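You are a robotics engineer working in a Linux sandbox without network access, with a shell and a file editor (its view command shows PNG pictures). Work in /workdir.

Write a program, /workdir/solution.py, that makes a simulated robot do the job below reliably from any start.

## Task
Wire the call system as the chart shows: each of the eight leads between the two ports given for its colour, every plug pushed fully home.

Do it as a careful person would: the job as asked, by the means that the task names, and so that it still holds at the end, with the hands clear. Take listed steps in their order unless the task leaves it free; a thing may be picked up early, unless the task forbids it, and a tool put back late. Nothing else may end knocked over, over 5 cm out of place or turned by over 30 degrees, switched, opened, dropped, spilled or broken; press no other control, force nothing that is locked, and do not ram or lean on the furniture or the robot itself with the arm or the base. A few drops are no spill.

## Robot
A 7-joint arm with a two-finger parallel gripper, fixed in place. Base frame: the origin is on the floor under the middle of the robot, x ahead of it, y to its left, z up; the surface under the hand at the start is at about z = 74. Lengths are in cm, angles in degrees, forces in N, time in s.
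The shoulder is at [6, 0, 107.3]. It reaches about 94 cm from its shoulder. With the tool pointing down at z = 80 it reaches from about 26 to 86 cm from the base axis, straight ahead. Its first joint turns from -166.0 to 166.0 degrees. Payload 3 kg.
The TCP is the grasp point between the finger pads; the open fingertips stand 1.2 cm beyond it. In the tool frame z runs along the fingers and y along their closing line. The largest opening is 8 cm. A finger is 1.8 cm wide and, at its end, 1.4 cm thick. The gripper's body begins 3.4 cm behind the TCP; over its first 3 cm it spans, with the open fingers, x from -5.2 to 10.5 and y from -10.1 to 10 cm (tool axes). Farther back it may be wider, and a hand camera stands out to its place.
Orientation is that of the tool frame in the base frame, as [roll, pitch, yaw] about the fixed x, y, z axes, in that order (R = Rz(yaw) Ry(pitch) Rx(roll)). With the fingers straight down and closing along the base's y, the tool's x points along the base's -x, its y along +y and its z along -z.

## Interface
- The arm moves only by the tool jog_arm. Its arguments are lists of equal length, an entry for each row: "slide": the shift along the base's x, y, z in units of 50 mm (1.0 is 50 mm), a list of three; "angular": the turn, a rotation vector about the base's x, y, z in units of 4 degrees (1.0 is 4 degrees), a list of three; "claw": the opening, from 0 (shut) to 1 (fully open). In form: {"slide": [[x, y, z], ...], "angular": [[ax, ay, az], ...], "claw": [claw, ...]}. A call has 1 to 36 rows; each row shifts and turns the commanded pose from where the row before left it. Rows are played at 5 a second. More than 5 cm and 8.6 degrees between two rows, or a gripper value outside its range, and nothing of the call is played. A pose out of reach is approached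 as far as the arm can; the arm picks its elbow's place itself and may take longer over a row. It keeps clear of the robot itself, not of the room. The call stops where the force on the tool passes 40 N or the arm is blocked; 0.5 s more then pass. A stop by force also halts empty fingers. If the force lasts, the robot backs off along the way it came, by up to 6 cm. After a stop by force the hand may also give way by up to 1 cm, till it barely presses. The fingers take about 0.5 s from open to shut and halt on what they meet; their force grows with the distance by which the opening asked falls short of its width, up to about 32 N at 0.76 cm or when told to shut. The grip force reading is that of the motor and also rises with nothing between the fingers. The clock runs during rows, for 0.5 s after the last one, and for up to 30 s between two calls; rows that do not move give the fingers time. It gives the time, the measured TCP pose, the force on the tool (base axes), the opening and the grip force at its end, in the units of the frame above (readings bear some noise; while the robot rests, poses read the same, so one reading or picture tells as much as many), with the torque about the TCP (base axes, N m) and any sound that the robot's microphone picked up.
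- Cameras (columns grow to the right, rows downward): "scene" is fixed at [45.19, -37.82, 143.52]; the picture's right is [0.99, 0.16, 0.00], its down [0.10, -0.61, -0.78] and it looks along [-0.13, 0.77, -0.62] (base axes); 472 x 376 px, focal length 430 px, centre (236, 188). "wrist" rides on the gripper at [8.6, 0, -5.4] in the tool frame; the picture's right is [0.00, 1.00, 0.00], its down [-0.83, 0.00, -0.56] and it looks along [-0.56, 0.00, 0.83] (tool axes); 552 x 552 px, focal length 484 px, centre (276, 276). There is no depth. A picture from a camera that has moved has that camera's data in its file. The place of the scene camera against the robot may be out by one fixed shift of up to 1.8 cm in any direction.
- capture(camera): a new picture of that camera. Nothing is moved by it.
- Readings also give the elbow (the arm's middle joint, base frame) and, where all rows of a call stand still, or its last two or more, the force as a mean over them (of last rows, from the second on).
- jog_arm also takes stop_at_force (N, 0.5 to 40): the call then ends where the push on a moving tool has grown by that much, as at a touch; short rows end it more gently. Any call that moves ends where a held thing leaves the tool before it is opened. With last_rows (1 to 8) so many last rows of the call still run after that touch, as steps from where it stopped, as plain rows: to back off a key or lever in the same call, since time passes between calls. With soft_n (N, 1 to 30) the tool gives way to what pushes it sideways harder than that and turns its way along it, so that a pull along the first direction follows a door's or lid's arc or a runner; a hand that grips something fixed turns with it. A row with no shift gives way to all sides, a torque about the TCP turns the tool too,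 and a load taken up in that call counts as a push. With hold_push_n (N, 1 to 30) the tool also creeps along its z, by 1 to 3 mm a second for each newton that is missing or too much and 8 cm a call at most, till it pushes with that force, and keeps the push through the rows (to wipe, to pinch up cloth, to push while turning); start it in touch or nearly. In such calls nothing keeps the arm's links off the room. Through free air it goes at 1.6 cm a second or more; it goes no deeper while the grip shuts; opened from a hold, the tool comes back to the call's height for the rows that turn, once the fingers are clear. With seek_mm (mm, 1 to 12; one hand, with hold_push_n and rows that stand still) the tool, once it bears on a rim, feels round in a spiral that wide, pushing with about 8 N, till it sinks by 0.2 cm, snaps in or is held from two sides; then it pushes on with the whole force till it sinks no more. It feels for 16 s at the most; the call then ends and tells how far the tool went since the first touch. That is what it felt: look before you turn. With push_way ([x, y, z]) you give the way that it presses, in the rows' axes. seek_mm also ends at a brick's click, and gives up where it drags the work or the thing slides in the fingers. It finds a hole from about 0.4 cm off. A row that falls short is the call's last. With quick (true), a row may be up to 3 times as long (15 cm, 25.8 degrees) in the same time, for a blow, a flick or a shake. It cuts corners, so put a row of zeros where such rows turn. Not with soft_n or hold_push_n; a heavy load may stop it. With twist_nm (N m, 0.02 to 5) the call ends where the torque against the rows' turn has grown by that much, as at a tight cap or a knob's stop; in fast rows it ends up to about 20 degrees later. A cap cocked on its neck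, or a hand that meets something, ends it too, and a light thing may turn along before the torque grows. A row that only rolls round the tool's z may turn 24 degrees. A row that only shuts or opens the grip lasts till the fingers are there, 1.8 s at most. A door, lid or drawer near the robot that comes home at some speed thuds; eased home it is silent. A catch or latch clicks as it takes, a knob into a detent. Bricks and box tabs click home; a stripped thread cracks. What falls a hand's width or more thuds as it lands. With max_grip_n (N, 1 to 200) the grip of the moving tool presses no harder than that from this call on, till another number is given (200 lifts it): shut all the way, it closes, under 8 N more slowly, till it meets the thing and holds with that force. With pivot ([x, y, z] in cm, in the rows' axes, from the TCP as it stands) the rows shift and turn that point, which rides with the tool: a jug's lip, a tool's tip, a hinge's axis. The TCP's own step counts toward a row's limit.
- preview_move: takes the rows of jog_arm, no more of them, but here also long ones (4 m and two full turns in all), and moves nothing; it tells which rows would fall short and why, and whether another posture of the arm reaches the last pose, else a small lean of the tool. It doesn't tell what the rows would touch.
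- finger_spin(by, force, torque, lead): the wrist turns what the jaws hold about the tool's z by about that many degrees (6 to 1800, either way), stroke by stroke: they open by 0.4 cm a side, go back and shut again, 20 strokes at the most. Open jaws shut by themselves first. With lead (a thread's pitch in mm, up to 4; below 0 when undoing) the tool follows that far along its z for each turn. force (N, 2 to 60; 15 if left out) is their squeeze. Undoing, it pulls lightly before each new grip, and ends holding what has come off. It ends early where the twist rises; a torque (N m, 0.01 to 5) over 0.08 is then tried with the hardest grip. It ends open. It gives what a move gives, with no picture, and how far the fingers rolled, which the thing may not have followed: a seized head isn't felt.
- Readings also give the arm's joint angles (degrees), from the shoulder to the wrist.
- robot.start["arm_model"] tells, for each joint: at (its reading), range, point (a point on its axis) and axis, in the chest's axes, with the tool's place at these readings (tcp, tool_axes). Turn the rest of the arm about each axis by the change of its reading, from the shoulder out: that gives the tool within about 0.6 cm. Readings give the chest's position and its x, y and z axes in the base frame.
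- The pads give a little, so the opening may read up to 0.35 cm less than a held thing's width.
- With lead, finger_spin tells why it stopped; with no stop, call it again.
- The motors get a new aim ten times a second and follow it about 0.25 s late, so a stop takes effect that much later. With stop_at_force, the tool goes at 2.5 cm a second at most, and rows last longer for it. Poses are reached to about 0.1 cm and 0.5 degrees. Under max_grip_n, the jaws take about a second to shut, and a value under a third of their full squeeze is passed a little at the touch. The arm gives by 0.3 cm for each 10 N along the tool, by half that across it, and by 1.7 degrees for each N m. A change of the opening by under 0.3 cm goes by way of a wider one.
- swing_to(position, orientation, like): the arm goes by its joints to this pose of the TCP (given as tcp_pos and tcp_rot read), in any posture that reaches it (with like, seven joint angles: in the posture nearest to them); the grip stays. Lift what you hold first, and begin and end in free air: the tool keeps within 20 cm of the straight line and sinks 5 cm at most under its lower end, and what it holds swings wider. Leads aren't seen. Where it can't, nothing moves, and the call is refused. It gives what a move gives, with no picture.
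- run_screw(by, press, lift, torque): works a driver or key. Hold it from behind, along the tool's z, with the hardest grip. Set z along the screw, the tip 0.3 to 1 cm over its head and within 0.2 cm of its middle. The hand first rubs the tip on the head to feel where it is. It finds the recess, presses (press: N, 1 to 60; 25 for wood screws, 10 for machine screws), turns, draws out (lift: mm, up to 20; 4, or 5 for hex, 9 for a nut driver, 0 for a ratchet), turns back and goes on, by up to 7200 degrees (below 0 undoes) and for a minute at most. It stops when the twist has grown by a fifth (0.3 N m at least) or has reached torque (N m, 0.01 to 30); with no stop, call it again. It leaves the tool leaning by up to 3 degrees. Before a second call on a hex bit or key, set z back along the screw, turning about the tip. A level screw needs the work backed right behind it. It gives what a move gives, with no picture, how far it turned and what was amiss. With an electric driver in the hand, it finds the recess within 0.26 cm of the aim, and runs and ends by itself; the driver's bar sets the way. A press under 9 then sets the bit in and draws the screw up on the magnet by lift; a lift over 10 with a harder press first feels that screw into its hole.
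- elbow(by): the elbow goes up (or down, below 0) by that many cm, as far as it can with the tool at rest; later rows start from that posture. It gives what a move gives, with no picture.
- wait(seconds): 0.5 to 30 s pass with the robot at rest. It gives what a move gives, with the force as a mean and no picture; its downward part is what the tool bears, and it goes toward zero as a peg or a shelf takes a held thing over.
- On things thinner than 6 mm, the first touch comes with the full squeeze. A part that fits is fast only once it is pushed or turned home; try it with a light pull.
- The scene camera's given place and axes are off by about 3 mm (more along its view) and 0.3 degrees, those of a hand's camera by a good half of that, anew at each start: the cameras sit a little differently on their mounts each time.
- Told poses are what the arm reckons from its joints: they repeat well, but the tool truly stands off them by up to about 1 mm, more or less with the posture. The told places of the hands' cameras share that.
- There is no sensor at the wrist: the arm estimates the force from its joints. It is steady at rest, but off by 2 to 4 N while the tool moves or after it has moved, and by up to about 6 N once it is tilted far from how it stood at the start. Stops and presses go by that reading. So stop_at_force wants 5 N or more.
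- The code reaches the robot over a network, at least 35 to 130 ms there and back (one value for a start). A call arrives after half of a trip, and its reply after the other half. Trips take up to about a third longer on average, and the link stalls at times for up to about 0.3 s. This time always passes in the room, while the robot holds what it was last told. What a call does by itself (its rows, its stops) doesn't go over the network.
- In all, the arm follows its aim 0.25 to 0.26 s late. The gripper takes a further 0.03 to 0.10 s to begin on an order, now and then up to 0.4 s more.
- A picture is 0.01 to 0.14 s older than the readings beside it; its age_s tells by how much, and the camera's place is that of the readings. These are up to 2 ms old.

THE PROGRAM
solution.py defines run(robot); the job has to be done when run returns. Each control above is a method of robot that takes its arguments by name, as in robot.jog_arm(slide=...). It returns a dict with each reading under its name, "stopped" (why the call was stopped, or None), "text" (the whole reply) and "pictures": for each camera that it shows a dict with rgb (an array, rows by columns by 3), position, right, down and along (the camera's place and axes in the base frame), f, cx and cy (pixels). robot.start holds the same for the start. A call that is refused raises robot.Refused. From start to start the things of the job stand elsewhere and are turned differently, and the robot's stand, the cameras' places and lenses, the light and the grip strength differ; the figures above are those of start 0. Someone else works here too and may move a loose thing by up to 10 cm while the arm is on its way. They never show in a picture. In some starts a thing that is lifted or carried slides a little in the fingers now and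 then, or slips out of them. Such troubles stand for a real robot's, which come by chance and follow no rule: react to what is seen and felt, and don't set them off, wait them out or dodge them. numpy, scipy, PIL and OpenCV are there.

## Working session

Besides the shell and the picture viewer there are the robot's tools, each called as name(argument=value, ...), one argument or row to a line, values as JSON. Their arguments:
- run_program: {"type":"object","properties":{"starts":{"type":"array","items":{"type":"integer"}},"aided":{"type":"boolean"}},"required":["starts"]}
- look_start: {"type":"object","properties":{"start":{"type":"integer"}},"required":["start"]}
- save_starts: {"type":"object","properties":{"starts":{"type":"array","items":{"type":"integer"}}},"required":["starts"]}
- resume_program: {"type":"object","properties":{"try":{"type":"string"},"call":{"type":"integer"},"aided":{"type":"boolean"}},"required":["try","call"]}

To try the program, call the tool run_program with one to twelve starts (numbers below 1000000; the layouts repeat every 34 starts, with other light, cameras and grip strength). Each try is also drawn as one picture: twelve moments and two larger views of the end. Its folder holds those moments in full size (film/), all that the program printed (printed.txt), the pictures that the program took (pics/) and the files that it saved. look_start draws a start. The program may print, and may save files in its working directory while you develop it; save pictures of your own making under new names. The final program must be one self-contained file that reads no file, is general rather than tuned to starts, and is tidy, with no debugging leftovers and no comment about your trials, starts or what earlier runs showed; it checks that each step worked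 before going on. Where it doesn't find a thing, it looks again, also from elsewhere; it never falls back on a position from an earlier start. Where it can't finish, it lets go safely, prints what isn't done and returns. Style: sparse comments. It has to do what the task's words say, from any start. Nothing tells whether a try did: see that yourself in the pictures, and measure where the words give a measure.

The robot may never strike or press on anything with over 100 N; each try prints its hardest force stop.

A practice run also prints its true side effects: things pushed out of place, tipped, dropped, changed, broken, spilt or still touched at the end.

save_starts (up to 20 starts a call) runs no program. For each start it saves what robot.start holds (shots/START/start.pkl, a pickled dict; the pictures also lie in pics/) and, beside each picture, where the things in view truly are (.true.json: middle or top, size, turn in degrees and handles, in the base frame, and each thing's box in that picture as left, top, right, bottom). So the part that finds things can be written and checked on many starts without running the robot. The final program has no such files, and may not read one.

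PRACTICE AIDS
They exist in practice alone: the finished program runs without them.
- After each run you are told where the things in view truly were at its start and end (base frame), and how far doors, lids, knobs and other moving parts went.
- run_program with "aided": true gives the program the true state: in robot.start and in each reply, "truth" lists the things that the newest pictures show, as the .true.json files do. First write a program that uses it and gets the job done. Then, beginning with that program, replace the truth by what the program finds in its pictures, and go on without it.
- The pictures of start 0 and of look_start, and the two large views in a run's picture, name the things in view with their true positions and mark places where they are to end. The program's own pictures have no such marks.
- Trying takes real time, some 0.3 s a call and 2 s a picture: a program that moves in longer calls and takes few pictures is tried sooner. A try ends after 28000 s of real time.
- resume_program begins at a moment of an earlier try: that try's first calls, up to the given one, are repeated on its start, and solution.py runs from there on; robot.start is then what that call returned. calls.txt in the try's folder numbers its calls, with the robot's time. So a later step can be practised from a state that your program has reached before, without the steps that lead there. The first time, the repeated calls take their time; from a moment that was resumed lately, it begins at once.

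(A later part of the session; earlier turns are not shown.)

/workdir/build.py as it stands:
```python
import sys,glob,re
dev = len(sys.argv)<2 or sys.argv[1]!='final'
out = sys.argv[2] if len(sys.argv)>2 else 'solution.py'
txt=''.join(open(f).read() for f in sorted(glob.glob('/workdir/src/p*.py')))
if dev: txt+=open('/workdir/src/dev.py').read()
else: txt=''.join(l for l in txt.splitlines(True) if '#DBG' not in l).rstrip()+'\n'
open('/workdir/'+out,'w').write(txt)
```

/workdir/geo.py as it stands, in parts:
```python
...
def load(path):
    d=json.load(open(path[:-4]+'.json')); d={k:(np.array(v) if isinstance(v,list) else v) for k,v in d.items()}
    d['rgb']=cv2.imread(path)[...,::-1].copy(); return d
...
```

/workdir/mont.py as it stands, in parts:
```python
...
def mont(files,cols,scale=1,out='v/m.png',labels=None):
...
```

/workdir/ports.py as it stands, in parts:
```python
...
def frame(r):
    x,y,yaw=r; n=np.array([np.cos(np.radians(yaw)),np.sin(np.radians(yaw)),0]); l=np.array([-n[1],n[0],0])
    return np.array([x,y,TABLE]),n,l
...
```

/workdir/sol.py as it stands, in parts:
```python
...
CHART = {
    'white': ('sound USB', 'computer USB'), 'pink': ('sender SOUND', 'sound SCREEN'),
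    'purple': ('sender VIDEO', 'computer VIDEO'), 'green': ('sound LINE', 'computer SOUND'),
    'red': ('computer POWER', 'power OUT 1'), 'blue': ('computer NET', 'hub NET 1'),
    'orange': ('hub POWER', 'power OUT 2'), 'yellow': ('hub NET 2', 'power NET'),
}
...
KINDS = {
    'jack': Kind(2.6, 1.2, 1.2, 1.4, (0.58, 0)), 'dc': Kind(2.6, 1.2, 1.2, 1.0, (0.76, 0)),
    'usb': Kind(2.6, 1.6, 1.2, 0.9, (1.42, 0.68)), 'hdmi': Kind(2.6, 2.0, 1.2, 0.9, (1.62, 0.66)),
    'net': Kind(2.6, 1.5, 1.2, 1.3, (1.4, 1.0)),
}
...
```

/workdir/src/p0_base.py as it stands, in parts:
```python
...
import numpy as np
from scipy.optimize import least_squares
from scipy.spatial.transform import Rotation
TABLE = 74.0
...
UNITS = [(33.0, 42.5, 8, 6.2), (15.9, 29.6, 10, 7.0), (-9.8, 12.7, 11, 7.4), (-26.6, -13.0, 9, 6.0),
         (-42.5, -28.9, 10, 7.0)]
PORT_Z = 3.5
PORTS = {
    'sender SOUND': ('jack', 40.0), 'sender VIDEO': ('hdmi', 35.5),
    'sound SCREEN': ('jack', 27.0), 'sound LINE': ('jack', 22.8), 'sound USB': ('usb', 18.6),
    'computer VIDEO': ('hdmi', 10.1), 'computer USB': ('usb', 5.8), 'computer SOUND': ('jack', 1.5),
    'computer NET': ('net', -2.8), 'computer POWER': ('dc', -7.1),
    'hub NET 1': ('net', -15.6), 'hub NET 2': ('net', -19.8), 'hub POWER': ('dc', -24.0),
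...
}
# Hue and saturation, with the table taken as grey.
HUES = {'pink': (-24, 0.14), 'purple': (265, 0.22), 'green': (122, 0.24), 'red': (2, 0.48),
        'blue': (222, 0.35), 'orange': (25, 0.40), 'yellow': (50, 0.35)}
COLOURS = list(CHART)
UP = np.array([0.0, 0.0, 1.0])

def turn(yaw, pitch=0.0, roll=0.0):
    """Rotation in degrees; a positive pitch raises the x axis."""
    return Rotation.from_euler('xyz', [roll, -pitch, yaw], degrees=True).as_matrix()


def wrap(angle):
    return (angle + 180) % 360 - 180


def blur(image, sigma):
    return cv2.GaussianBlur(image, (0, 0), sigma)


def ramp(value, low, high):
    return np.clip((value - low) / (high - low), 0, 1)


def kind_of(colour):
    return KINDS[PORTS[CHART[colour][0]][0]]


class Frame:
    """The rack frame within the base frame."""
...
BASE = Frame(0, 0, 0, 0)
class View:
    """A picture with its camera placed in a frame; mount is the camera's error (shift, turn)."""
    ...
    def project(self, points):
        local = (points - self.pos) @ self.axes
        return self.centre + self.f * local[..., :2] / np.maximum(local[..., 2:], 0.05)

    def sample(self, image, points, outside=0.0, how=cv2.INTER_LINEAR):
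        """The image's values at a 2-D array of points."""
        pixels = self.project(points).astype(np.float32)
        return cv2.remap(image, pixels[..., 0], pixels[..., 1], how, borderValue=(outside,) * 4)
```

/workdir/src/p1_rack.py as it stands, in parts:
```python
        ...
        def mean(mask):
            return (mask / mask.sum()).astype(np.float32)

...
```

```bash
cd /workdir; python3 - <<'E'
s=open('src/p1_rack.py').read()
s+='''def calibrate(frame, sightings, pads, gap):
    """Fits the rack's frame and the hand camera's mounting error to ports and pads. Gives the misfit too."""
    along = np.array(CAMERA_ALONG)
    on_hand = dict(sightings[0][0], position=CAMERA_AT, right=[0, 1, 0], down=np.cross(along, [0, 1, 0]), along=along)
    middles = np.array([[0.5, side * (gap / 2 + 0.45), 0.3] for side in (-1, 1)])
    edges = np.array([[0.77, side * (gap / 2 + 0.6), 1.2] for side in (-1, 1)])

    def unpack(p):
        return Frame(*(frame.origin[:2] + p[:2]), frame.yaw + p[2], TABLE + p[3]), p[4:]

    def port_errors(p):
        return np.concatenate([
            View(picture, *unpack(p)).project(np.array([[0, PORTS[name][1], PORT_Z] for name in found]))
            - list(found.values()) for picture, found in sightings])

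    def errors(p):
        parts = [port_errors(p).ravel() / 0.4, p[3:] / [0.06, 0.17, 0.17, 0.25, 0.2, 0.2, 0.2]]
        if pads is not None:
            view = View(on_hand, BASE, p[4:])
            parts += [(view.project(middles)[:, 0] - pads[:, 0]) / 0.6, (view.project(edges)[:, 1] - pads[:, 1]) / 0.6]
        return np.concatenate(parts)

    p = least_squares(errors, np.zeros(10)).x
    p = least_squares(errors, p, loss='soft_l1').x
    return *unpack(p), np.percentile(np.linalg.norm(port_errors(p), axis=1), 75)


'''
open('src/p1_rack.py','w').write(s)
s=open('src/p0_base.py').read()
s=s.replace("UP = np.array","CAMERA_AT, CAMERA_ALONG = (8.6, 0, -5.4), (-0.5621, 0, 0.8271)\nUP = np.array").replace("PORT_Z = 3.5","PORT_Z = 3.47")
open('src/p0_base.py','w').write(s)
E
cat > src/p2_see.py <<'E'
# ---------------------------------------------------------------- seeing the leads

EMPTY, HIDDEN = len(COLOURS), len(COLOURS) + 1


def table_colour(pictures):
    pixels = np.concatenate([p['rgb'][:len(p['rgb']) // 2:4, ::4].reshape(-1, 3) for p in pictures]) + 2.0
    pixels = pixels[pixels.sum(1) > np.median(pixels.sum(1))]
    return np.median(pixels / pixels.mean(1, keepdims=True), 0)


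def box_corners(*spans):
    return np.array(list(product(*spans)), float)


class Sight(View):
    """A view with, for each pixel, its lead (label) and how surely it shows each colour (maps)."""

    def __init__(self, picture, frame, mount, table):
        super().__init__(picture, frame, mount)
        balanced = (self.rgb / table).astype(np.float32)
        r, g, b = np.moveaxis(blur(balanced, 0.9) + 6, -1, 0)
        light = (r + g + b) / 3
        across, along = (r - (g + b) / 2) / (3 * light), 0.866 * (g - b) / (3 * light)
        hue, saturation = np.degrees(np.arctan2(along, across)), np.hypot(across, along)
        nearest = np.argmin([abs(wrap(hue - h)) for h, _ in HUES.values()], 0)
        self.maps = {colour: ramp(saturation / full, 0.22, 0.55) * (nearest == i) * ramp(-abs(wrap(hue - h)), -26, -16)
                     for i, (colour, (h, full)) in enumerate(HUES.items())}
        hidden = np.zeros(light.shape, np.uint8)
        for u0, u1, depth, height in UNITS + [(-45.5, 45.5, 12, 0.3)]:
            self.fill(hidden, box_corners((-0.15 if height > 1 else -0.8, depth), (u0 - 0.2, u1 + 0.2), (0, height)))
        size = len(light)
        hidden[int(0.71 * size):, :int(0.24 * size)] = hidden[int(0.71 * size):, -int(0.24 * size):] = 1
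        vivid = cv2.dilate((np.maximum(sum(self.maps.values()), saturation > 0.07) > 0.15).astype(np.uint8), np.ones((5, 5)))

        # White differs from the table mainly by being a little bluer.
        def background(image, fill):
            small = np.where(vivid | hidden, fill, image)[2::6, 2::6]
            return cv2.resize(blur(median_filter(small, 21, mode='nearest'), 3), image.shape[::-1])

        r, g, b = np.moveaxis(np.log(blur(balanced, 1.6) + 2), -1, 0)
        blueness = b - (r + g) / 2
        self.light = light / background(light, np.median(light[:size // 2]))
        self.maps['white'] = (ramp(blueness - background(blueness, 0), 0.014, 0.038)
                              * ramp(self.light, 0.55, 0.7) * (1 - vivid))
        stack = np.array([self.maps[colour] for colour in COLOURS])
        self.label = np.where(stack.max(0) > 0.5, stack.argmax(0), EMPTY).astype(np.uint8)
        self.label[hidden > 0] = HIDDEN

    def fill(self, mask, corners):
        cv2.fillConvexPoly(mask, cv2.convexHull(self.project(corners).clip(-2e4, 2e4).round().astype(np.int32)), 1)

    def evidence(self, colour):
        """How surely each pixel shows the colour, and whether it can tell: other things may be in front."""
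        other = (self.label != COLOURS.index(colour)) & (self.label != EMPTY)
        return self.maps[colour].astype(np.float32), 1 - cv2.dilate(other.astype(np.float32), np.ones((5, 5)))


E
sed -i 's/^from scipy.optimize import least_squares/from scipy.ndimage import median_filter\nfrom scipy.optimize import least_squares/' src/p0_base.py
python3 build.py dev sol.py
cat > t6.py <<'E'
from sol import *; from geo import load; import glob,pickle,time; from mont import mont
np.set_printoptions(precision=3,suppress=True,linewidth=200)
D=pickle.load(open('obs2.pkl','rb')); C={}
PAL=np.array([(255,255,255),(180,130,255),(200,0,150),(0,200,0),(0,0,255),(255,100,0),(0,140,255),(0,255,255),(60,60,60),(0,0,0)],np.uint8)
ims=[]
for k,(d,(rack,obs,pads)) in enumerate(D.items()):
    P=[load(f) for f in sorted(glob.glob(d+'/pics/*wrist.png'))[1:]]
    fr,m,err=calibrate(Frame(*rack),[o for o in obs if o[1]],pads,4.8); tb=table_colour(P[4:9]); C[d]=(fr.origin,fr.yaw,m,tb)
    t=time.time()
    for j in (k%4,4+k%5,15): 
        s=Sight(P[j],fr,m,tb); ims.append(PAL[s.label])
    print(d,fr.origin,round(fr.yaw,2),m,round(err,2),tb,round((time.time()-t)/3,2))
pickle.dump(C,open('cal.pkl','wb'))
mont(ims,6,0.58,'v/a.png')
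E
python3 t6.py
```

```text
runs/011_start1 [59.002 10.618 73.957] 0.01 [-0.078  0.042  0.244 -0.058 -0.182  0.124] 0.35 [1.07  1.044 0.885] 0.18
runs/011_start10 [41.511 49.161 73.931] 44.99 [-0.026  0.088 -0.091  0.161 -0.113  0.153] 0.42 [1.132 1.051 0.817] 0.15
runs/011_start11 [ 52.56  -37.932  73.932] -44.98 [-0.244 -0.052 -0.035 -0.126 -0.113 -0.059] 0.62 [1.066 1.045 0.888] 0.16
runs/011_start13 [41.499 49.242 73.964] 44.97 [-0.062  0.008 -0.154  0.148 -0.115 -0.014] 0.37 [1.096 1.042 0.862] 0.15
runs/011_start15 [51.971 52.803 74.004] 44.99 [ 0.111  0.165  0.063 -0.059 -0.02  -0.068] 0.46 [1.088 1.045 0.867] 0.15
runs/011_start21 [69.083 15.558 73.979] 0.0 [-0.1   -0.106  0.289  0.004  0.138  0.012] 0.36 [1.042 1.056 0.902] 0.16
runs/011_start22 [59.17   0.362 74.022] -0.04 [-0.175  0.125 -0.048  0.359 -0.194 -0.193] 0.68 [1.173 1.032 0.795] 0.16
runs/011_start25 [69.019 15.697 74.04 ] 0.1 [-0.18   0.049  0.394 -0.097  0.051 -0.281] 0.48 [1.071 1.038 0.891] 0.15
runs/011_start29 [64.095 15.35  74.004] -0.06 [-0.14  -0.045 -0.111  0.111 -0.01  -0.03 ] 0.36 [1.1   1.056 0.844] 0.17
runs/011_start8 [44.805 52.745 73.963] 45.09 [-0.049 -0.006  0.365  0.048 -0.109 -0.015] 0.59 [1.072 1.046 0.881] 0.14
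```

View /workdir/v/a.png

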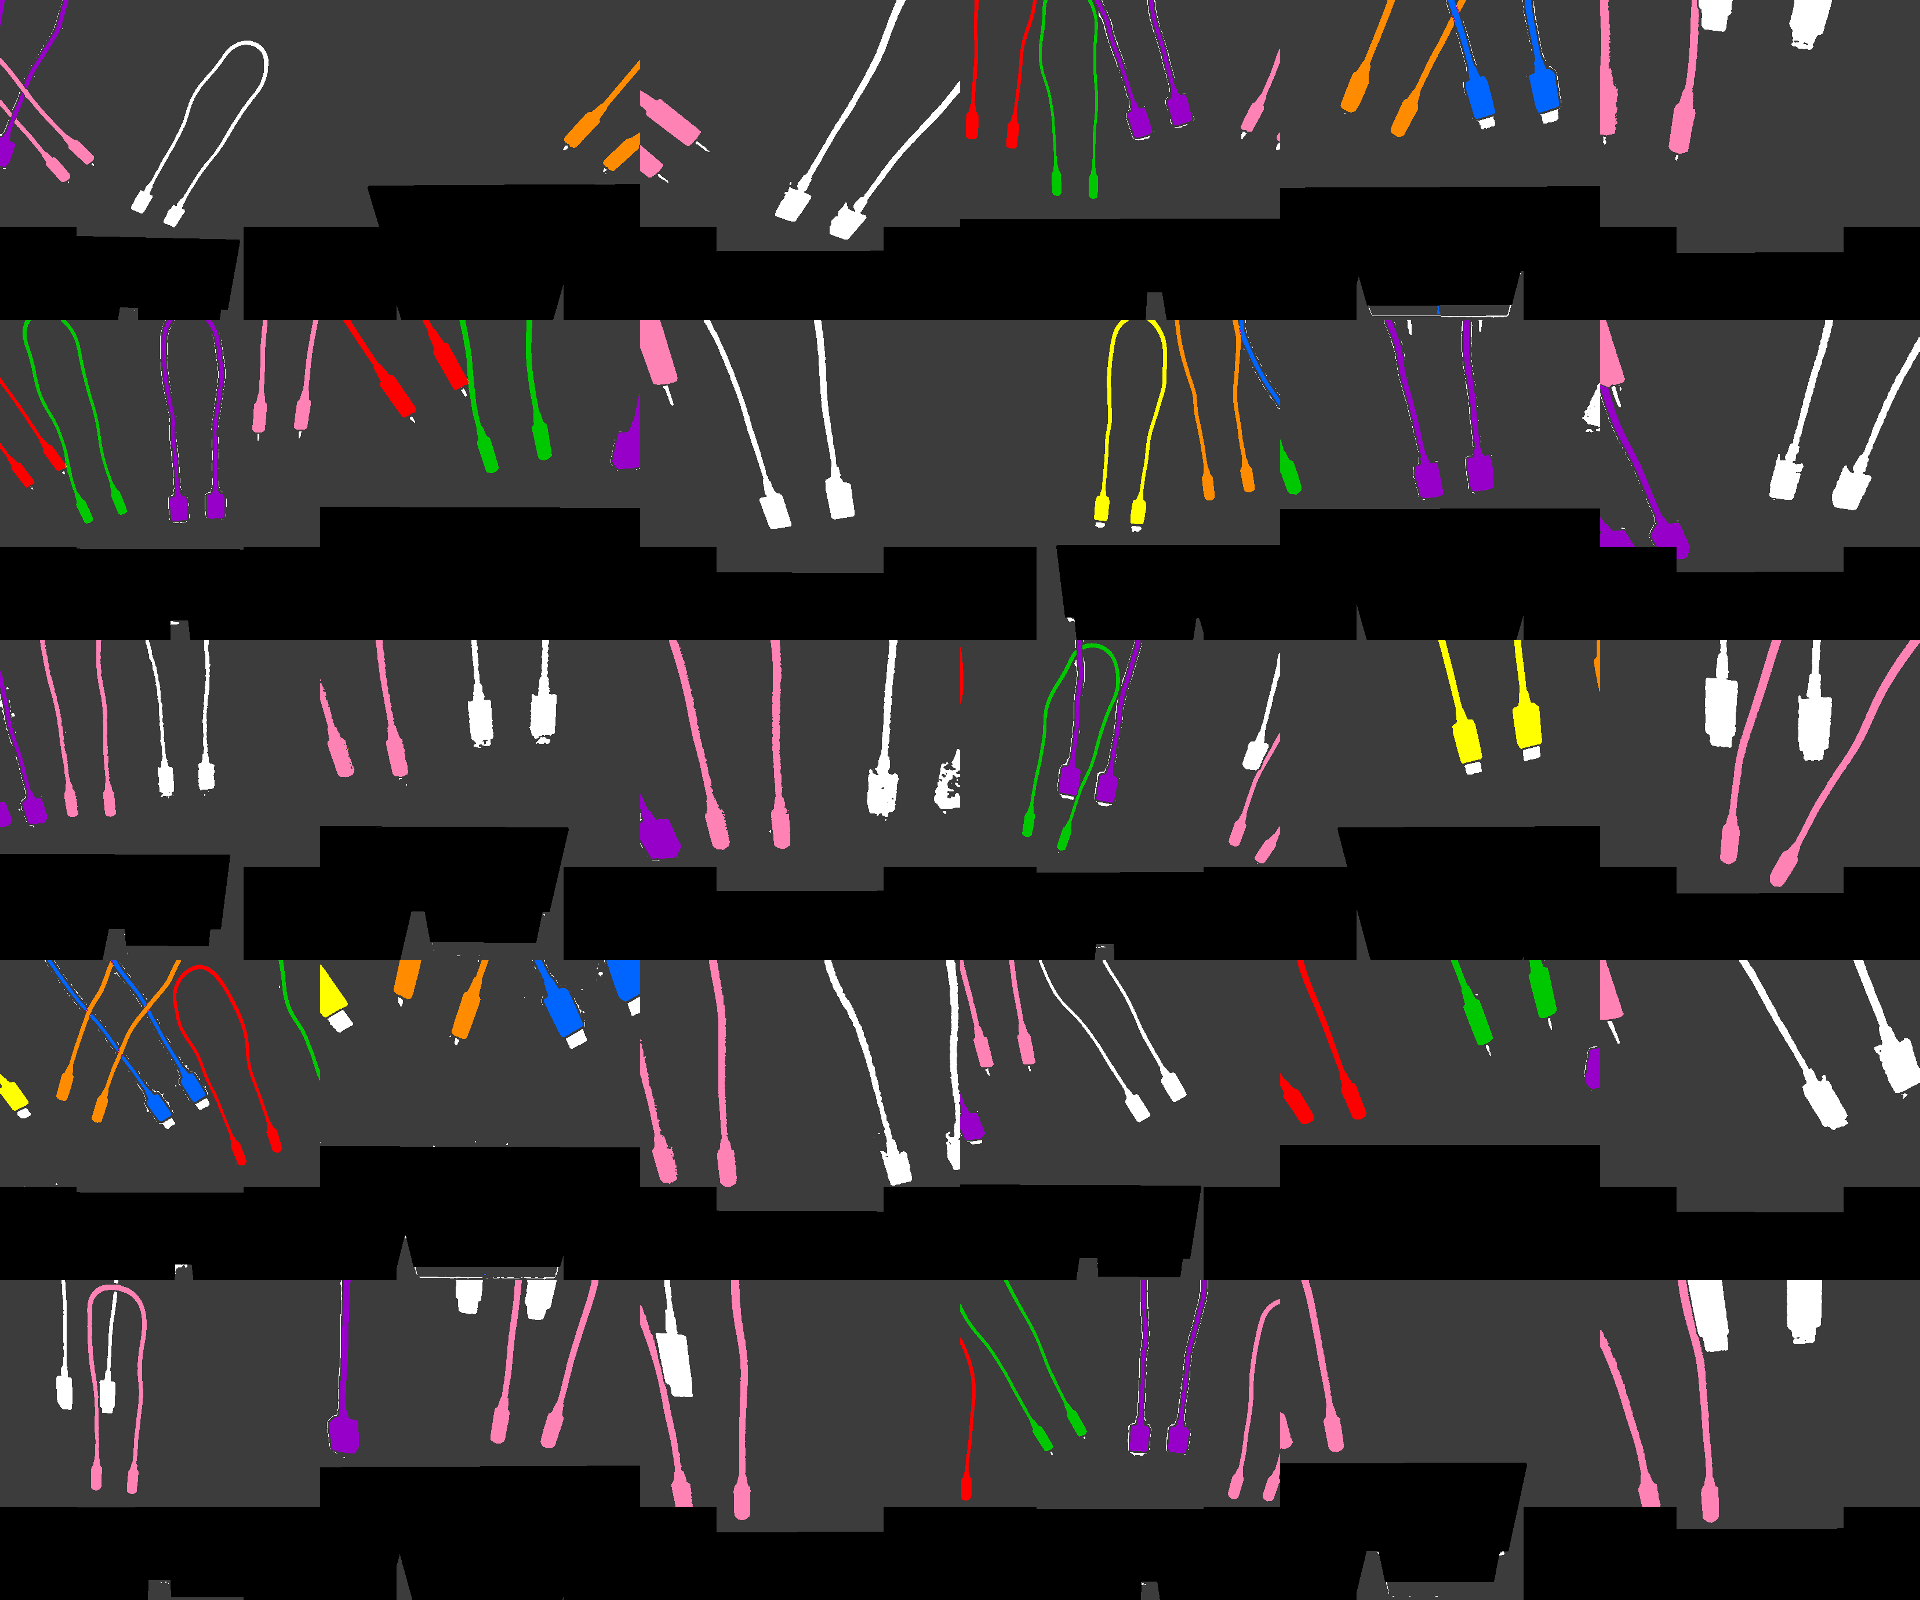

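```bash
cd /workdir; python3 - <<'E'
s=open('src/p2_see.py').read()
s=s.replace("""        r, g, b = np.moveaxis(np.log(blur(balanced, 1.6) + 2), -1, 0)
""","""        r, g, b = np.moveaxis(np.log(blur(balanced * (1 - vivid[..., None]), 1.6) + 2), -1, 0)
""")
s+='''class Plug:
    """A plug's body: its middle, and its turn in degrees with x toward the tip."""

    def __init__(self, colour, pose, quality=0.0):
        self.colour, self.kind, self.pose, self.quality = colour, kind_of(colour), np.array(pose, float), quality
        self.pos, (self.yaw, self.pitch, self.roll) = self.pose[:3], self.pose[3:]
        self.axes = turn(self.yaw, self.pitch, self.roll)

    def at(self, along):
        return self.pos + along * self.axes[:, 0]

    def outlines(self):
        """Corners of the body, of the boot behind it, and of the tip."""
        length, width, height, tip, outline = self.kind
        angles = np.radians(np.arange(22.5, 360, 45))
        ring = np.stack([np.cos(angles), np.sin(angles)], -1) / np.cos(angles[0])
        section = ring * width / 2
        if outline[1]:
            section = np.sign(ring) * [width / 2, height / 2] - 0.08 * np.sign(ring) * (abs(ring) < 0.9)
        end = length / 2
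        parts = (((-end, section), (end, section)), ((-end - BOOT, 0.25 * ring), (-end, 0.36 * ring)),
                 ((end, 0.9 * section), (end + tip, 0.9 * section)))
        return [self.pos + np.array([(x, *p) for x, cut in part for p in cut]) @ self.axes.T for part in parts]


def silhouette(view, corners, pixels, softness):
    hull = cv2.convexHull(view.project(corners).astype(np.float32))[:, 0].astype(float)
    edges = np.roll(hull, -1, 0) - hull
    normals = edges[:, ::-1] * [1, -1] / (np.linalg.norm(edges, axis=1, keepdims=True) + 1e-9)
    outside = (normals @ pixels.T - (normals * hull).sum(1, keepdims=True)).max(0)
    return 0.5 - 0.5 * np.tanh(outside / softness)


def fit_plug(sights, guess, spread):
    """Fits the plug's silhouette to the sights; spread is how far each part of the pose may leave the guess."""
    plug = guess
    for fuzz in (0.2, 0.07):
        patches = []
        for sight in sights:
            scale = sight.f / max(sight.depth(plug.pos), 4)
            region = np.zeros(sight.label.shape, np.uint8)
            body, boot, tip = plug.outlines()
            sight.fill(region, np.r_[body, boot])
            region = cv2.dilate(region, np.ones((2 * int(scale * (0.25 + 2 * fuzz)) + 1,) * 2))
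            stride = max(1, int(scale * fuzz))
            rows, cols = (i * stride for i in np.nonzero(region[::stride, ::stride]))
            shown, known = sight.evidence(plug.colour)
            pixels, weight = np.stack([cols, rows], -1).astype(float), known[rows, cols]
            if plug.colour == 'white':
                weight = weight * (1 - silhouette(sight, tip, pixels, 1) * (1 - silhouette(sight, body, pixels, 1)))
            if len(pixels):
                patches.append((sight, pixels, blur(shown, 0.7 * scale * fuzz)[rows, cols], weight,
                                scale * fuzz, stride / scale))
        if not patches:
            return Plug(plug.colour, plug.pose)

        def models(pose):
            body, boot, _ = Plug(plug.colour, pose).outlines()
            return [np.maximum(silhouette(s, body, px, soft), silhouette(s, boot, px, soft))
                    for s, px, _, _, soft, _ in patches]

        def errors(pose):
            return np.concatenate([(model - shown) * weight * size / 0.07
                                   for model, (_, _, shown, weight, _, size) in zip(models(pose), patches)]
                                  + [(pose - guess.pose) / spread])

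        steps = np.array([0.01, 0.01, 0.01, 0.5, 0.5, 1.0])

        def slopes(pose):
            return ((np.array([errors(pose + d) for d in np.diag(steps)]) - errors(pose)) / steps[:, None]).T

        plug = Plug(plug.colour, least_squares(errors, plug.pose, slopes, x_scale=steps, max_nfev=15, ftol=1e-3).x)
    hit = miss = 0
    for model, (_, _, shown, weight, _, size) in zip(models(plug.pose), patches):
        hit += np.sum(model * shown * weight) * size ** 2
        miss += np.sum((model - shown) ** 2 * weight) * size ** 2
    return Plug(plug.colour, plug.pose, hit / (hit + 3 * miss + 0.2 * len(sights)))


def spot_plugs(sights, colour, xs, ys, heights):
    """Likely places of plugs of a colour within the spans xs and ys, best first."""
    step, (length, width) = 0.2, kind_of(colour)[:2]
    x, y = np.meshgrid(np.arange(xs[0] - 3, xs[1] + 3, step), np.arange(ys[0] - 3, ys[1] + 3, step), indexing='ij')
    grid = np.stack(np.meshgrid(*[np.arange(-15, 16) * step] * 2, indexing='ij'), -1)
    images = [np.dstack([(2 * shown - 1) * known, 1.0 * (s.label != HIDDEN)]).astype(np.float32)
              for s in sights for shown, known in [s.evidence(colour)]]
    best, poses = np.full(x.shape, -9.0), np.zeros(x.shape + (2,))
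    for z in heights:
        total = sum(s.sample(image, np.stack([x, y, 0 * x + z], -1)) for s, image in zip(sights, images))
        top = total[..., 0] / np.maximum(total[..., 1], 1)
        for yaw in range(-180, 180, 15):
            a, u = np.moveaxis(grid @ turn(yaw)[:2, :2], -1, 0)
            a, u, behind = abs(a) - length / 2, abs(u), a < 0
            zones = ((1.0, (a < -0.1) & (u < width / 2 - 0.1)), (0.35, behind & (a > 0.3) & (a < 1.5) & (u < 0.22)),
                     (-0.4, (a < 0) & (abs(u - width / 2 - 0.7) < 0.25)), (-0.25, ~behind & (a > 1.0) & (a < 1.6) & (u < 0.5)))
            score = cv2.filter2D(top, -1, sum(w * zone / zone.sum() for w, zone in zones)) - 0.03 * z
            poses[score > best] = z, yaw
            best = np.maximum(best, score)
    best[(x < xs[0]) | (x > xs[1]) | (y < ys[0]) | (y > ys[1])] = -9
    found = []
    while best.max() > 0.85 and len(found) < 4:
        at = np.unravel_index(best.argmax(), best.shape)
        found.append(Plug(colour, [x[at], y[at], *poses[at], 0, 0], best[at]))
        best[np.hypot(x - x[at], y - y[at]) < 1.1] = -9
    return found


'''
open('src/p2_see.py','w').write(s)
s=open('src/p0_base.py').read()
s=s.replace("# Hue and sat","BOOT = 1.2\n# Hue and sat")
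open('src/p0_base.py','w').write(s)
E
python3 build.py dev sol.py
cat > t7.py <<'E'
from sol import *; from geo import load; import glob,pickle,time; from mont import mont
np.set_printoptions(precision=2,suppress=True,linewidth=200)
C=pickle.load(open('cal.pkl','rb')); ims=[]; OUT=[]
def draw(s,plug,half=70):
    im=(s.rgb[...,::-1]*1.5).clip(0,255).astype(np.uint8); k=3
    im=cv2.resize(im,None,fx=k,fy=k,interpolation=cv2.INTER_CUBIC)
    for part in plug.outlines()[:2]:
        cv2.polylines(im,[cv2.convexHull(((s.project(part)+0.5)*k-0.5).round().astype(np.int32))],True,(255,255,0))
    c=s.project(plug.at(-0.3))*k
    return cv2.getRectSubPix(im,(half*2*k,half*2*k),tuple(c))
for d in list(C)[:5]:
    o,yaw,m,tb=C[d]; fr=Frame(o[0],o[1],yaw,o[2]); P=[load(f) for f in sorted(glob.glob(d+'/pics/*wrist.png'))[1:]]
    S=[Sight(p,fr,m,tb) for p in P[:13]+P[15:]]
    for colour in COLOURS:
        t=time.time(); found=spot_plugs(S[:4],colour,(-26,-1),(-50,50),[0.6]); t1=time.time()-t
        print(d[-2:],colour,[round(f.quality,2) for f in found],round(t1,2),end=' ')
        for g in found[:2]:
            vis=[s for s in S if all((20<q).all() and (q<530).all() and s.label[int(q[1]),int(q[0])]!=HIDDEN for q in (s.project(g.at(2)),s.project(g.at(-2.5))))]
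            if not vis: continue
            t=time.time(); p=fit_plug(vis,g,np.array([1,1,0.3,30,8,10])); print(len(vis),p.pose,round(p.quality,2),round(time.time()-t,2),end=' ')
            if len(vis)>2: OUT.append((d,colour,p.pose,[S.index(v) for v in vis]))
        print()
        s=min(vis,key=lambda s:s.depth(p.pos)); ims.append(draw(s,p))
pickle.dump(OUT,open('plugs.pkl','wb'))
mont(ims[:32],8,0.56,'v/a.png')
E
python3 t7.py
```

```text
t1 white [np.float64(1.89), np.float64(1.88), np.float64(1.52), np.float64(1.5)] 0.12 6 [ -6.89  32.94   0.59 -24.2   -0.7   15.52] 0.73 0.27 4 [ -4.92  36.91   0.53 -24.37  -0.05  16.68] 0.75 0.22 
t1 pink [np.float64(1.97), np.float64(1.94), np.float64(1.67), np.float64(1.62)] 0.17 3 [-13.06  26.16   0.57  41.41  -1.27   3.22] 0.77 0.19 4 [-10.78  23.3    0.58  34.73   1.23  -3.88] 0.78 0.18 
t1 purple [np.float64(1.94), np.float64(1.91), np.float64(1.6), np.float64(1.58)] 0.14 2 [-12.88  17.31   0.64 -26.46  -0.67  -5.28] 0.86 0.07 1 [-14.95  14.24   0.75 -25.95  -3.34   8.46] 0.88 0.04 
t1 green [np.float64(1.94), np.float64(1.82), np.float64(1.63), np.float64(1.55)] 0.14 5 [ -5.07   7.9    0.53 -16.83   0.96  -4.09] 0.77 0.19 6 [ -6.65   3.92   0.54 -22.13   0.59  -0.63] 0.78 0.33 
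t1 red [np.float64(1.96), np.float64(1.95), np.float64(1.61), np.float64(1.6)] 0.15 6 [-10.19  -4.89   0.56  -2.79   0.8   18.35] 0.83 0.21 7 [ -9.94  -0.5    0.53  -3.03   0.24 -10.66] 0.8 0.28 
t1 blue [np.float64(1.86), np.float64(1.81), np.float64(1.72), np.float64(1.64)] 0.13 3 [-11.16 -10.47   0.55 -11.53  -0.58  -1.  ] 0.87 0.1 2 [-12.07 -14.77   0.56 -12.1    1.06  -2.74] 0.88 0.08 
t1 orange [np.float64(1.96), np.float64(1.95), np.float64(1.6), np.float64(1.58)] 0.2 3 [ -4.44 -23.64   0.53 -32.75   2.47   1.4 ] 0.79 0.08 4 [ -6.82 -27.37   0.54 -32.74   1.91  -7.01] 0.79 0.12 
t1 yellow [np.float64(1.85), np.float64(1.84), np.float64(1.67), np.float64(1.64)] 0.16 1 [-20.1  -34.38   1.16  29.49  -5.35  -6.71] 0.87 0.03 1 [-22.26 -30.62   1.07  30.25  -3.48  -2.78] 0.86 0.05 
10 white [np.float64(1.85), np.float64(1.77), np.float64(1.64), np.float64(1.54)] 0.14 1 [-19.93  35.45   0.91 -10.3   -5.46  -0.25] 0.89 0.03 1 [-20.6   31.1    1.64 -13.35 -11.1    3.61] 0.8 0.07 
10 pink [np.float64(1.97), np.float64(1.96), np.float64(1.65), np.float64(1.59)] 0.14 5 [-13.1   28.31   0.64 -17.19   1.39  -2.57] 0.79 0.16 3 [-14.39  24.1    0.62 -17.36   0.54  -2.41] 0.78 0.11 
10 purple [np.float64(1.95), np.float64(1.92), np.float64(1.61), np.float64(1.54)] 0.13 1 [-13.88  12.09   0.69  18.74   0.55  -0.01] 0.88 0.04 1 [-15.27  16.24   0.72  19.61   0.24   4.22] 0.89 0.03 
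10 green [np.float64(1.93), np.float64(1.82), np.float64(1.62), np.float64(1.56)] 0.13 7 [-6.37  2.35  0.52 -2.94  0.37 -4.62] 0.77 0.24 5 [ -5.96   6.72   0.55  -2.86   0.75 -16.94] 0.77 0.36 
10 red [np.float64(1.98), np.float64(1.96), np.float64(1.56), np.float64(1.52)] 0.16 5 [-12.47  -1.94   0.54 -14.61   0.27 -13.51] 0.8 0.17 3 [-13.59  -6.2    0.56 -14.64   1.01  19.42] 0.81 0.18 
10 blue [np.float64(1.88), np.float64(1.83), np.float64(1.64), np.float64(1.57)] 0.17 2 [ -9.92 -16.66   0.67  18.7    2.64  -6.08] 0.87 0.06 3 [-10.44 -11.99   0.66  20.92   2.46   1.11] 0.88 0.08 
10 orange [np.float64(1.97), np.float64(1.93), np.float64(1.64), np.float64(1.55)] 0.16 3 [-10.37 -25.93   0.54 -30.19   1.44  -9.82] 0.8 0.16 3 [ -8.24 -22.46   0.54 -27.71   1.4   -3.76] 0.8 0.09 
10 yellow [np.float64(1.89), np.float64(1.85), np.float64(1.73), np.float64(1.73)] 0.12 2 [ -9.04 -34.17   1.01  11.53   8.6    9.29] 0.87 0.05 2 [ -8.06 -38.44   0.75  12.23   6.77   5.08] 0.86 0.05 
11 white [np.float64(1.97), np.float64(1.88), np.float64(1.67), np.float64(1.6)] 0.14 5 [-9.35 36.13  0.59 12.4  -0.7  -1.69] 0.79 0.22 6 [ -8.44  31.81   0.69  11.74  -0.39 -12.64] 0.73 0.21 
11 pink [np.float64(1.97), np.float64(1.97), np.float64(1.66), np.float64(1.63)] 0.17 2 [-18.42  26.41   0.51   3.65  -0.45   0.31] 0.8 0.08 2 [-18.15  22.03   0.55   3.72  -0.09   5.37] 0.8 0.06 
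11 purple [np.float64(1.96), np.float64(1.9), np.float64(1.72), np.float64(1.68)] 0.13 3 [-7.61 18.32  0.52  4.86  2.15  3.82] 0.87 0.18 3 [-7.28 13.96  0.57  5.37  3.53  2.6 ] 0.88 0.33 
11 green [np.float64(1.97), np.float64(1.97), np.float64(1.56), np.float64(1.53)] 0.15 5 [-8.04  6.84  0.54 16.68  1.35  5.72] 0.78 0.2 7 [ -6.78   2.62   0.54  16.42   0.6  -13.17] 0.77 0.2 
11 red [np.float64(1.9), np.float64(1.6), np.float64(1.57), np.float64(1.42)] 0.15 4 [-11.55  -3.89   0.53  27.77  -0.16   3.54] 0.8 0.16 5 [-13.6    0.01   0.56  28.13   0.55  16.07] 0.8 0.26 
11 blue [np.float64(1.86), np.float64(1.85), np.float64(1.64), np.float64(1.63)] 0.14 1 [-15.76 -10.94   0.82  16.62   2.01   2.52] 0.87 0.02 1 [-14.49 -15.14   0.73  16.13   1.29  -3.15] 0.88 0.02 
11 orange [np.float64(1.95), np.float64(1.86), np.float64(1.72), np.float64(1.72)] 0.13 3 [ -4.89 -21.14   0.61  10.86   2.89 -17.55] 0.8 0.11 3 [ -5.74 -16.8    0.58  11.92   5.21  -7.57] 0.82 0.09 
11 yellow [np.float64(1.95), np.float64(1.91), np.float64(1.71), np.float64(1.69)] 0.17 2 [ -5.45 -42.3    0.59  11.1    8.68   3.17] 0.86 0.04 2 [ -6.16 -37.95   0.73   9.83  11.02   2.97] 0.87 0.06 
13 white [np.float64(1.94), np.float64(1.93), np.float64(1.66), np.float64(1.52)] 0.14 3 [-10.11  38.81   0.58 -11.48   2.31   1.25] 0.85 0.19 4 [-11.05  34.47   0.74 -11.03   1.74   0.61] 0.81 0.18 
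13 pink [np.float64(1.9), np.float64(1.83), np.float64(1.64), np.float64(1.6)] 0.16 2 [-18.51  25.08   0.58   3.32  -1.12   0.83] 0.79 0.05 2 [-18.29  20.69   0.64   3.45  -1.82  -3.1 ] 0.8 0.06 
13 purple [np.float64(1.93), np.float64(1.92), np.float64(1.74), np.float64(1.65)] 0.16 6 [-5.23 26.05  0.62  9.8   2.57 -2.15] 0.86 0.19 5 [-4.49 21.73  0.61 10.43  2.91  7.94] 0.85 0.37 
13 green [np.float64(1.95), np.float64(1.93), np.float64(1.64), np.float64(1.59)] 0.19 5 [-4.87  5.45  0.57 -0.76  1.76 16.94] 0.77 0.12 5 [-4.79  9.85  0.54 -1.14  1.24 -7.86] 0.78 0.29 
13 red [np.float64(1.88), np.float64(1.86), np.float64(1.56), np.float64(1.55)] 0.14 5 [-13.33  -1.1    0.55  27.24  -0.23  16.45] 0.79 0.17 4 [-11.32  -5.01   0.57  27.42  -0.29   3.03] 0.8 0.22 
13 blue [np.float64(1.86), np.float64(1.81), np.float64(1.68), np.float64(1.61)] 0.14 2 [-10.01 -15.14   0.57  31.18   3.38  -7.34] 0.87 0.07 2 [-12.34 -11.36   0.65  35.01   3.47  -1.02] 0.86 0.09 
13 orange [np.float64(1.98), np.float64(1.95), np.float64(1.64), np.float64(1.6)] 0.19 3 [-10.48 -22.85   0.58  18.55   1.48  18.9 ] 0.81 0.1 4 [ -9.43 -27.2    0.56  13.14   1.05  11.69] 0.82 0.19 
13 yellow [np.float64(1.9), np.float64(1.89), np.float64(1.68), np.float64(1.65)] 0.15 2 [ -6.82 -39.61   0.84  -5.52  11.78   5.84] 0.88 0.06 2 [ -6.42 -35.29   1.    -7.62  12.03  -3.92] 0.89 0.07 
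15 white [np.float64(1.93), np.float64(1.93), np.float64(1.61), np.float64(1.52)] 0.16 2 [-11.64  41.89   0.62   4.56   6.04   2.51] 0.87 0.22 4 [-11.25  37.51   0.56   5.22   1.03   3.88] 0.83 0.37 
15 pink [np.float64(1.98), np.float64(1.98), np.float64(1.67), np.float64(1.66)] 0.18 6 [-8.36 31.02  0.59  0.66  3.12 -5.88] 0.8 0.76 7 [-8.31 26.63  0.61  1.07  2.78 -2.08] 0.79 0.21 
15 purple [np.float64(1.92), np.float64(1.88), np.float64(1.7), np.float64(1.68)] 0.21 5 [-7.34 22.3   0.59  6.43  1.67  0.95] 0.86 0.18 2 [-6.89 17.94  0.67  6.53  3.32 -0.12] 0.87 0.09 
15 green [np.float64(1.98), np.float64(1.94), np.float64(1.57), np.float64(1.56)] 0.14 6 [ -7.05   5.05   0.55 -14.42   0.94 -11.23] 0.79 0.35 4 [ -5.96   9.32   0.54 -14.44   1.15  -0.46] 0.78 0.22 
15 red [np.float64(1.95), np.float64(1.93), np.float64(1.53), np.float64(1.52)] 0.19 4 [-9.22 -7.08  0.53 18.16  0.3  -0.27] 0.81 0.15 5 [-10.56  -2.91   0.54  17.84   0.41  12.89] 0.79 0.31 
15 blue [np.float64(1.97), np.float64(1.83), np.float64(1.57), np.float64(1.55)] 0.16 1 [-16.39 -13.18   0.95  25.78  -4.91  -2.22] 0.88 0.03 2 [-12.31 -16.46   0.53  22.68   0.34  -4.96] 0.87 0.06 
15 orange [np.float64(1.93), np.float64(1.86), np.float64(1.64), np.float64(1.63)] 0.17 3 [-13.34 -25.64   0.54   3.62   0.03   9.65] 0.81 0.15 3 [-13.35 -22.11   0.54   7.75   0.12  -5.61] 0.81 0.19 
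15 yellow [np.float64(1.87), np.float64(1.83), np.float64(1.74), np.float64(1.68)] 0.21 2 [ -8.09 -34.1    0.83  22.39   7.6    4.63] 0.85 0.11 2 [ -6.6  -38.12   1.03  22.82   5.07   0.51] 0.87 0.07 
```

View /workdir/v/a.png

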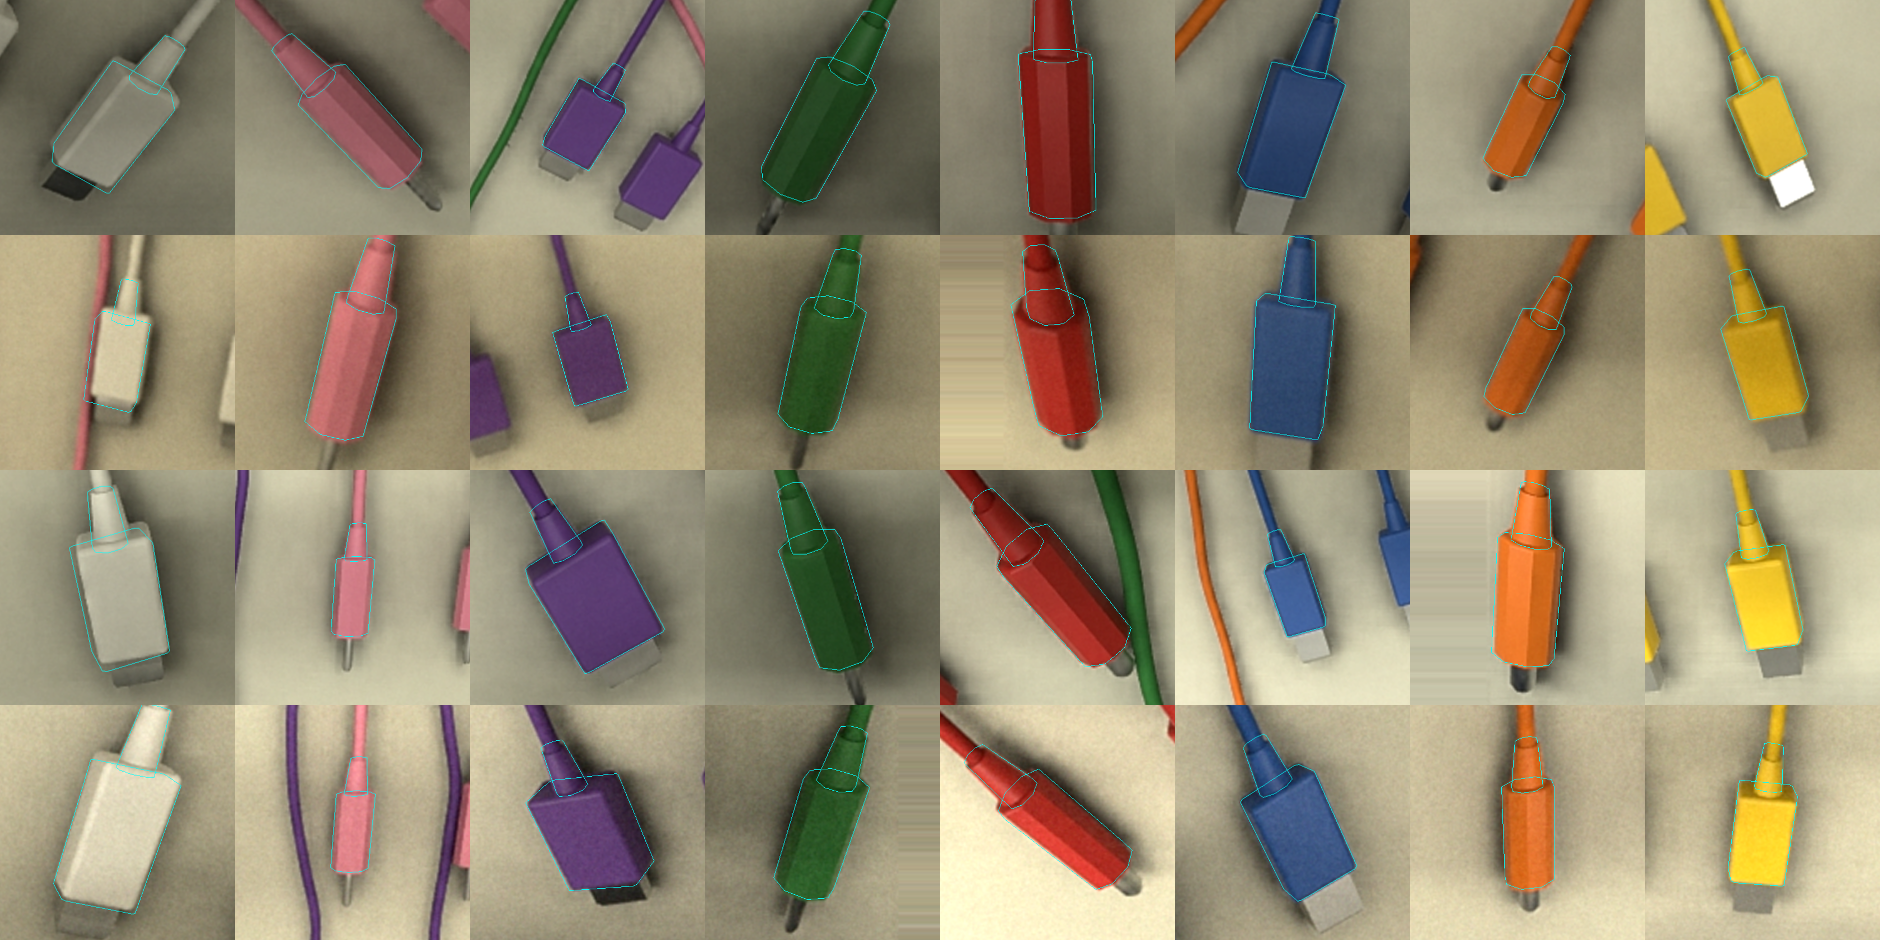

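```bash
cd /workdir; cat > t8.py <<'E'
import sol; from sol import *; from geo import load; import glob,pickle,time
from scipy.optimize import minimize
np.set_printoptions(precision=3,suppress=True,linewidth=200)
C=pickle.load(open('cal.pkl','rb')); OUT=pickle.load(open('plugs.pkl','rb')); SS={}
def sights(d,idx):
    o,yaw,m,tb=C[d]; fr=Frame(o[0],o[1],yaw,o[2]); fs=sorted(glob.glob(d+'/pics/*wrist.png'))[1:]; fs=fs[:13]+fs[15:]
    return [Sight(load(fs[i]),fr,m,tb) for i in idx]
for d,colour,pose,idx in OUT:
    if len(idx)<(5 if colour not in('blue','yellow','purple') else 3): continue
    S=sights(d,idx); kn=PORTS[CHART[colour][0]][0]; k0=KINDS[kn]; p=Plug(colour,pose); data=[]
    for s in S:
        reg=np.zeros(s.label.shape,np.uint8); b,bo,t=p.outlines(); s.fill(reg,np.r_[b,bo]); reg=cv2.dilate(reg,np.ones((21,21)))
        r,c=np.nonzero(reg[::2,::2]); r*=2;c*=2; sh,kn_=s.evidence(colour); data.append((s,np.stack([c,r],-1).astype(float),blur(sh,1)[r,c],kn_[r,c]))
    def err(x):
        KINDS[kn]=k0._replace(length=x[4],width=x[5],height=x[6]); sol.BOOT=1.2
        b,bo,t=Plug(colour,[*x[:4],0,0]).outlines()
        return np.concatenate([(np.maximum(silhouette(s,b,px,1.5),silhouette(s,bo,px,1.5))-sh)*w for s,px,sh,w in data]+[[x[6]-1.2]])
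    r=least_squares(err,np.r_[pose[:4],k0[:3]],diff_step=3e-3); KINDS[kn]=k0
    SS.setdefault(colour,[]).append(r.x[[2,4,5,6]])
for c,v in SS.items(): print(c,len(v),np.median(v,0),np.std(v,0))
E
python3 t8.py
```

```text
white 3 [0.797 2.762 1.581 0.604] [0.088 0.099 0.011 0.252]
green 9 [0.549 2.814 1.078 1.2  ] [0.012 0.016 0.011 0.   ]
red 6 [0.545 2.81  1.093 1.2  ] [0.013 0.01  0.007 0.   ]
blue 2 [0.624 2.706 1.531 1.062] [0.074 0.006 0.005 0.073]
pink 3 [0.582 3.    1.137 1.2  ] [0.028 0.037 0.005 0.   ]
purple 5 [0.595 2.71  1.902 1.111] [0.042 0.015 0.034 0.051]
```

```bash
cd /workdir; grep -n -i "heard\|since the first" runs/008_start1/printed.txt | head -8 | cut -c1-520; grep -n -A2 "since the first" runs/008_start1/printed.txt | sed -n 1,12p | cut -c1-260; python3 - <<'E'
import pickle
s=pickle.load(open('/workdir/shots/1/start.pkl','rb')); print({k:(v if k not in('pictures','text','arm_model') else '') for k,v in s.items()}); 
for j in s['arm_model']['joints'] if 'joints' in s['arm_model'] else s['arm_model'].items(): print(j)
E
```

```text
11:want [ 55.2  -20.75  78.25] -> time: 17.9 | tcp_pos: [56.86, -21.0, 78.29] | tcp_rot: [-179.9, -0.9, 179.4] | contact_force: [-0.6, -0.3, -2.7] | mean force: [-7.3, -0.29, -0.61] | finger_gap: 1.12 | gripper_force: 24.4 | the tool went since the first touch: [0.7, -0.01, 0.01] | heard: snap | stopped in row 4: it sank and bears again, or is held from two sides; the commanded pose is now the measured one
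28:want [55.2  16.3  78.25] -> time: 42.6 | tcp_pos: [56.77, 16.28, 78.3] | tcp_rot: [-179.7, -0.8, -179.8] | contact_force: [-4.2, 2.0, -0.4] | mean force: [-9.33, 1.38, 0.31] | finger_gap: 1.54 | gripper_force: 24.1 | the tool went since the first touch: [0.67, 0.01, 0.03] | heard: snap | stopped in row 4: it sank and bears again, or is held from two sides; the commanded pose is now the measured one
40:want [45.51 51.   83.  ] -> time: 62.1 | tcp_pos: [45.52, 50.91, 82.99] | tcp_rot: [180.0, -0.1, 180.0] | contact_force: [0.4, 1.0, -1.0] | finger_gap: 1.09 | gripper_force: 24.3 | heard: pop
45:want [55.2  51.   78.25] -> time: 81.8 | tcp_pos: [55.47, 50.58, 78.01] | tcp_rot: [179.8, -0.1, -180.0] | contact_force: [-7.7, -1.4, 0.5] | mean force: [-7.65, 0.94, 0.05] | finger_gap: 1.12 | gripper_force: 24.2 | the tool went since the first touch: [0.35, -0.36, -0.17]
11:want [ 55.2  -20.75  78.25] -> time: 17.9 | tcp_pos: [56.86, -21.0, 78.29] | tcp_rot: [-179.9, -0.9, 179.4] | contact_force: [-0.6, -0.3, -2.7] | mean force: [-7.3, -0.29, -0.61] | finger_gap: 1.12 | gripper_force: 24.4 | the tool went since the first touch
12-   truth [('red plug', [57.7, -21.0, 77.5], -90.0, 89)]
13-want [ 56.86 -21.    78.29] -> time: 19.6 | tcp_pos: [56.86, -21.0, 78.29] | tcp_rot: [-179.9, -0.9, 179.4] | contact_force: [-1.1, -0.4, -1.3] | mean force: [-1.12, -0.39, -1.31] | finger_gap: 3.01 | gripper_force: 0.1
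--
28:want [55.2  16.3  78.25] -> time: 42.6 | tcp_pos: [56.77, 16.28, 78.3] | tcp_rot: [-179.7, -0.8, -179.8] | contact_force: [-4.2, 2.0, -0.4] | mean force: [-9.33, 1.38, 0.31] | finger_gap: 1.54 | gripper_force: 24.1 | the tool went since the first touch: [0.
29-   truth [('white plug', [57.7, 16.3, 77.5], -90.0, 89)]
30-want [56.77 16.28 78.3 ] -> time: 44.3 | tcp_pos: [56.76, 16.29, 78.3] | tcp_rot: [-179.7, -0.8, -179.8] | contact_force: [-3.7, 2.1, -0.5] | mean force: [-3.77, 1.99, -0.39] | finger_gap: 3.04 | gripper_force: 0.0
--
45:want [55.2  51.   78.25] -> time: 81.8 | tcp_pos: [55.47, 50.58, 78.01] | tcp_rot: [179.8, -0.1, -180.0] | contact_force: [-7.7, -1.4, 0.5] | mean force: [-7.65, 0.94, 0.05] | finger_gap: 1.12 | gripper_force: 24.2 | the tool went since the first touch: [0.
46-   truth [('pink plug', [56.7, 50.6, 78.6], -77.0, 110)]
47-want [55.47 50.58 78.01] -> time: 84.2 | tcp_pos: [55.45, 50.57, 78.01] | tcp_rot: [179.8, -0.2, -180.0] | contact_force: [0.5, 0.2, -1.6] | mean force: [0.03, 0.23, -1.54] | finger_gap: 3.01 | gripper_force: 0.1
{'stopped': None, 'text': '', 'time': 0.0, 'tcp_pos': [48.73, 25.64, 110.73], 'tcp_rot': [180.0, 0.0, 180.0], 'contact_force': [0.0, 0.0, 0.0], 'ft_torque': [0.0, 0.0, 0.0], 'finger_gap': 8.0, 'gripper_force': 0.1, 'joint angles': [29.3, -10.0, 1.6, 124.5, 0.3, 65.4, 30.7], 'elbow': [8.2, 1.51, 139.91], 'chest position': [-0.0, 0.01, 107.31], 'chest axes': [[1.0, 0.0, 0.0], [0.0, 1.0, 0.0], [0.0, 0.0, 1.0]], 'pictures': '', 'arm_model': ''}
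('at', [29.28, -9.98, 1.58, 124.5, 0.29, 65.45, 30.73])
('range', [[-164.0, 164.0], [-99.0, 99.0], [-164.0, 164.0], [6.0, 174.0], [-164.0, 164.0], [-33.0, 179.0], [-209.0, 119.0]])
('point', [[6.0, 0.0, 0.0], [6.0, 0.0, 0.0], [1.22, -2.68, 31.12], [8.2, 1.49, 32.55], [41.16, 21.12, 24.12], [41.16, 21.12, 24.12], [48.73, 25.61, 13.42]])
('axis', [[0.0, 0.0, 1.0], [-0.4891, 0.8722, 0.0], [-0.1511, -0.0847, 0.9849], [-0.5125, 0.8587, -0.0048], [0.7822, 0.4646, -0.4151], [-0.5107, 0.8597, -0.0002], [0.0005, 0.0001, -1.0]])
('slides', [False, False, False, False, False, False, False])
('tcp', [48.73, 25.61, 3.42])
('tool_axes', [[-1.0, 0.0003, -0.0005], [0.0003, 1.0, 0.0001], [0.0005, 0.0001, -1.0]])
```

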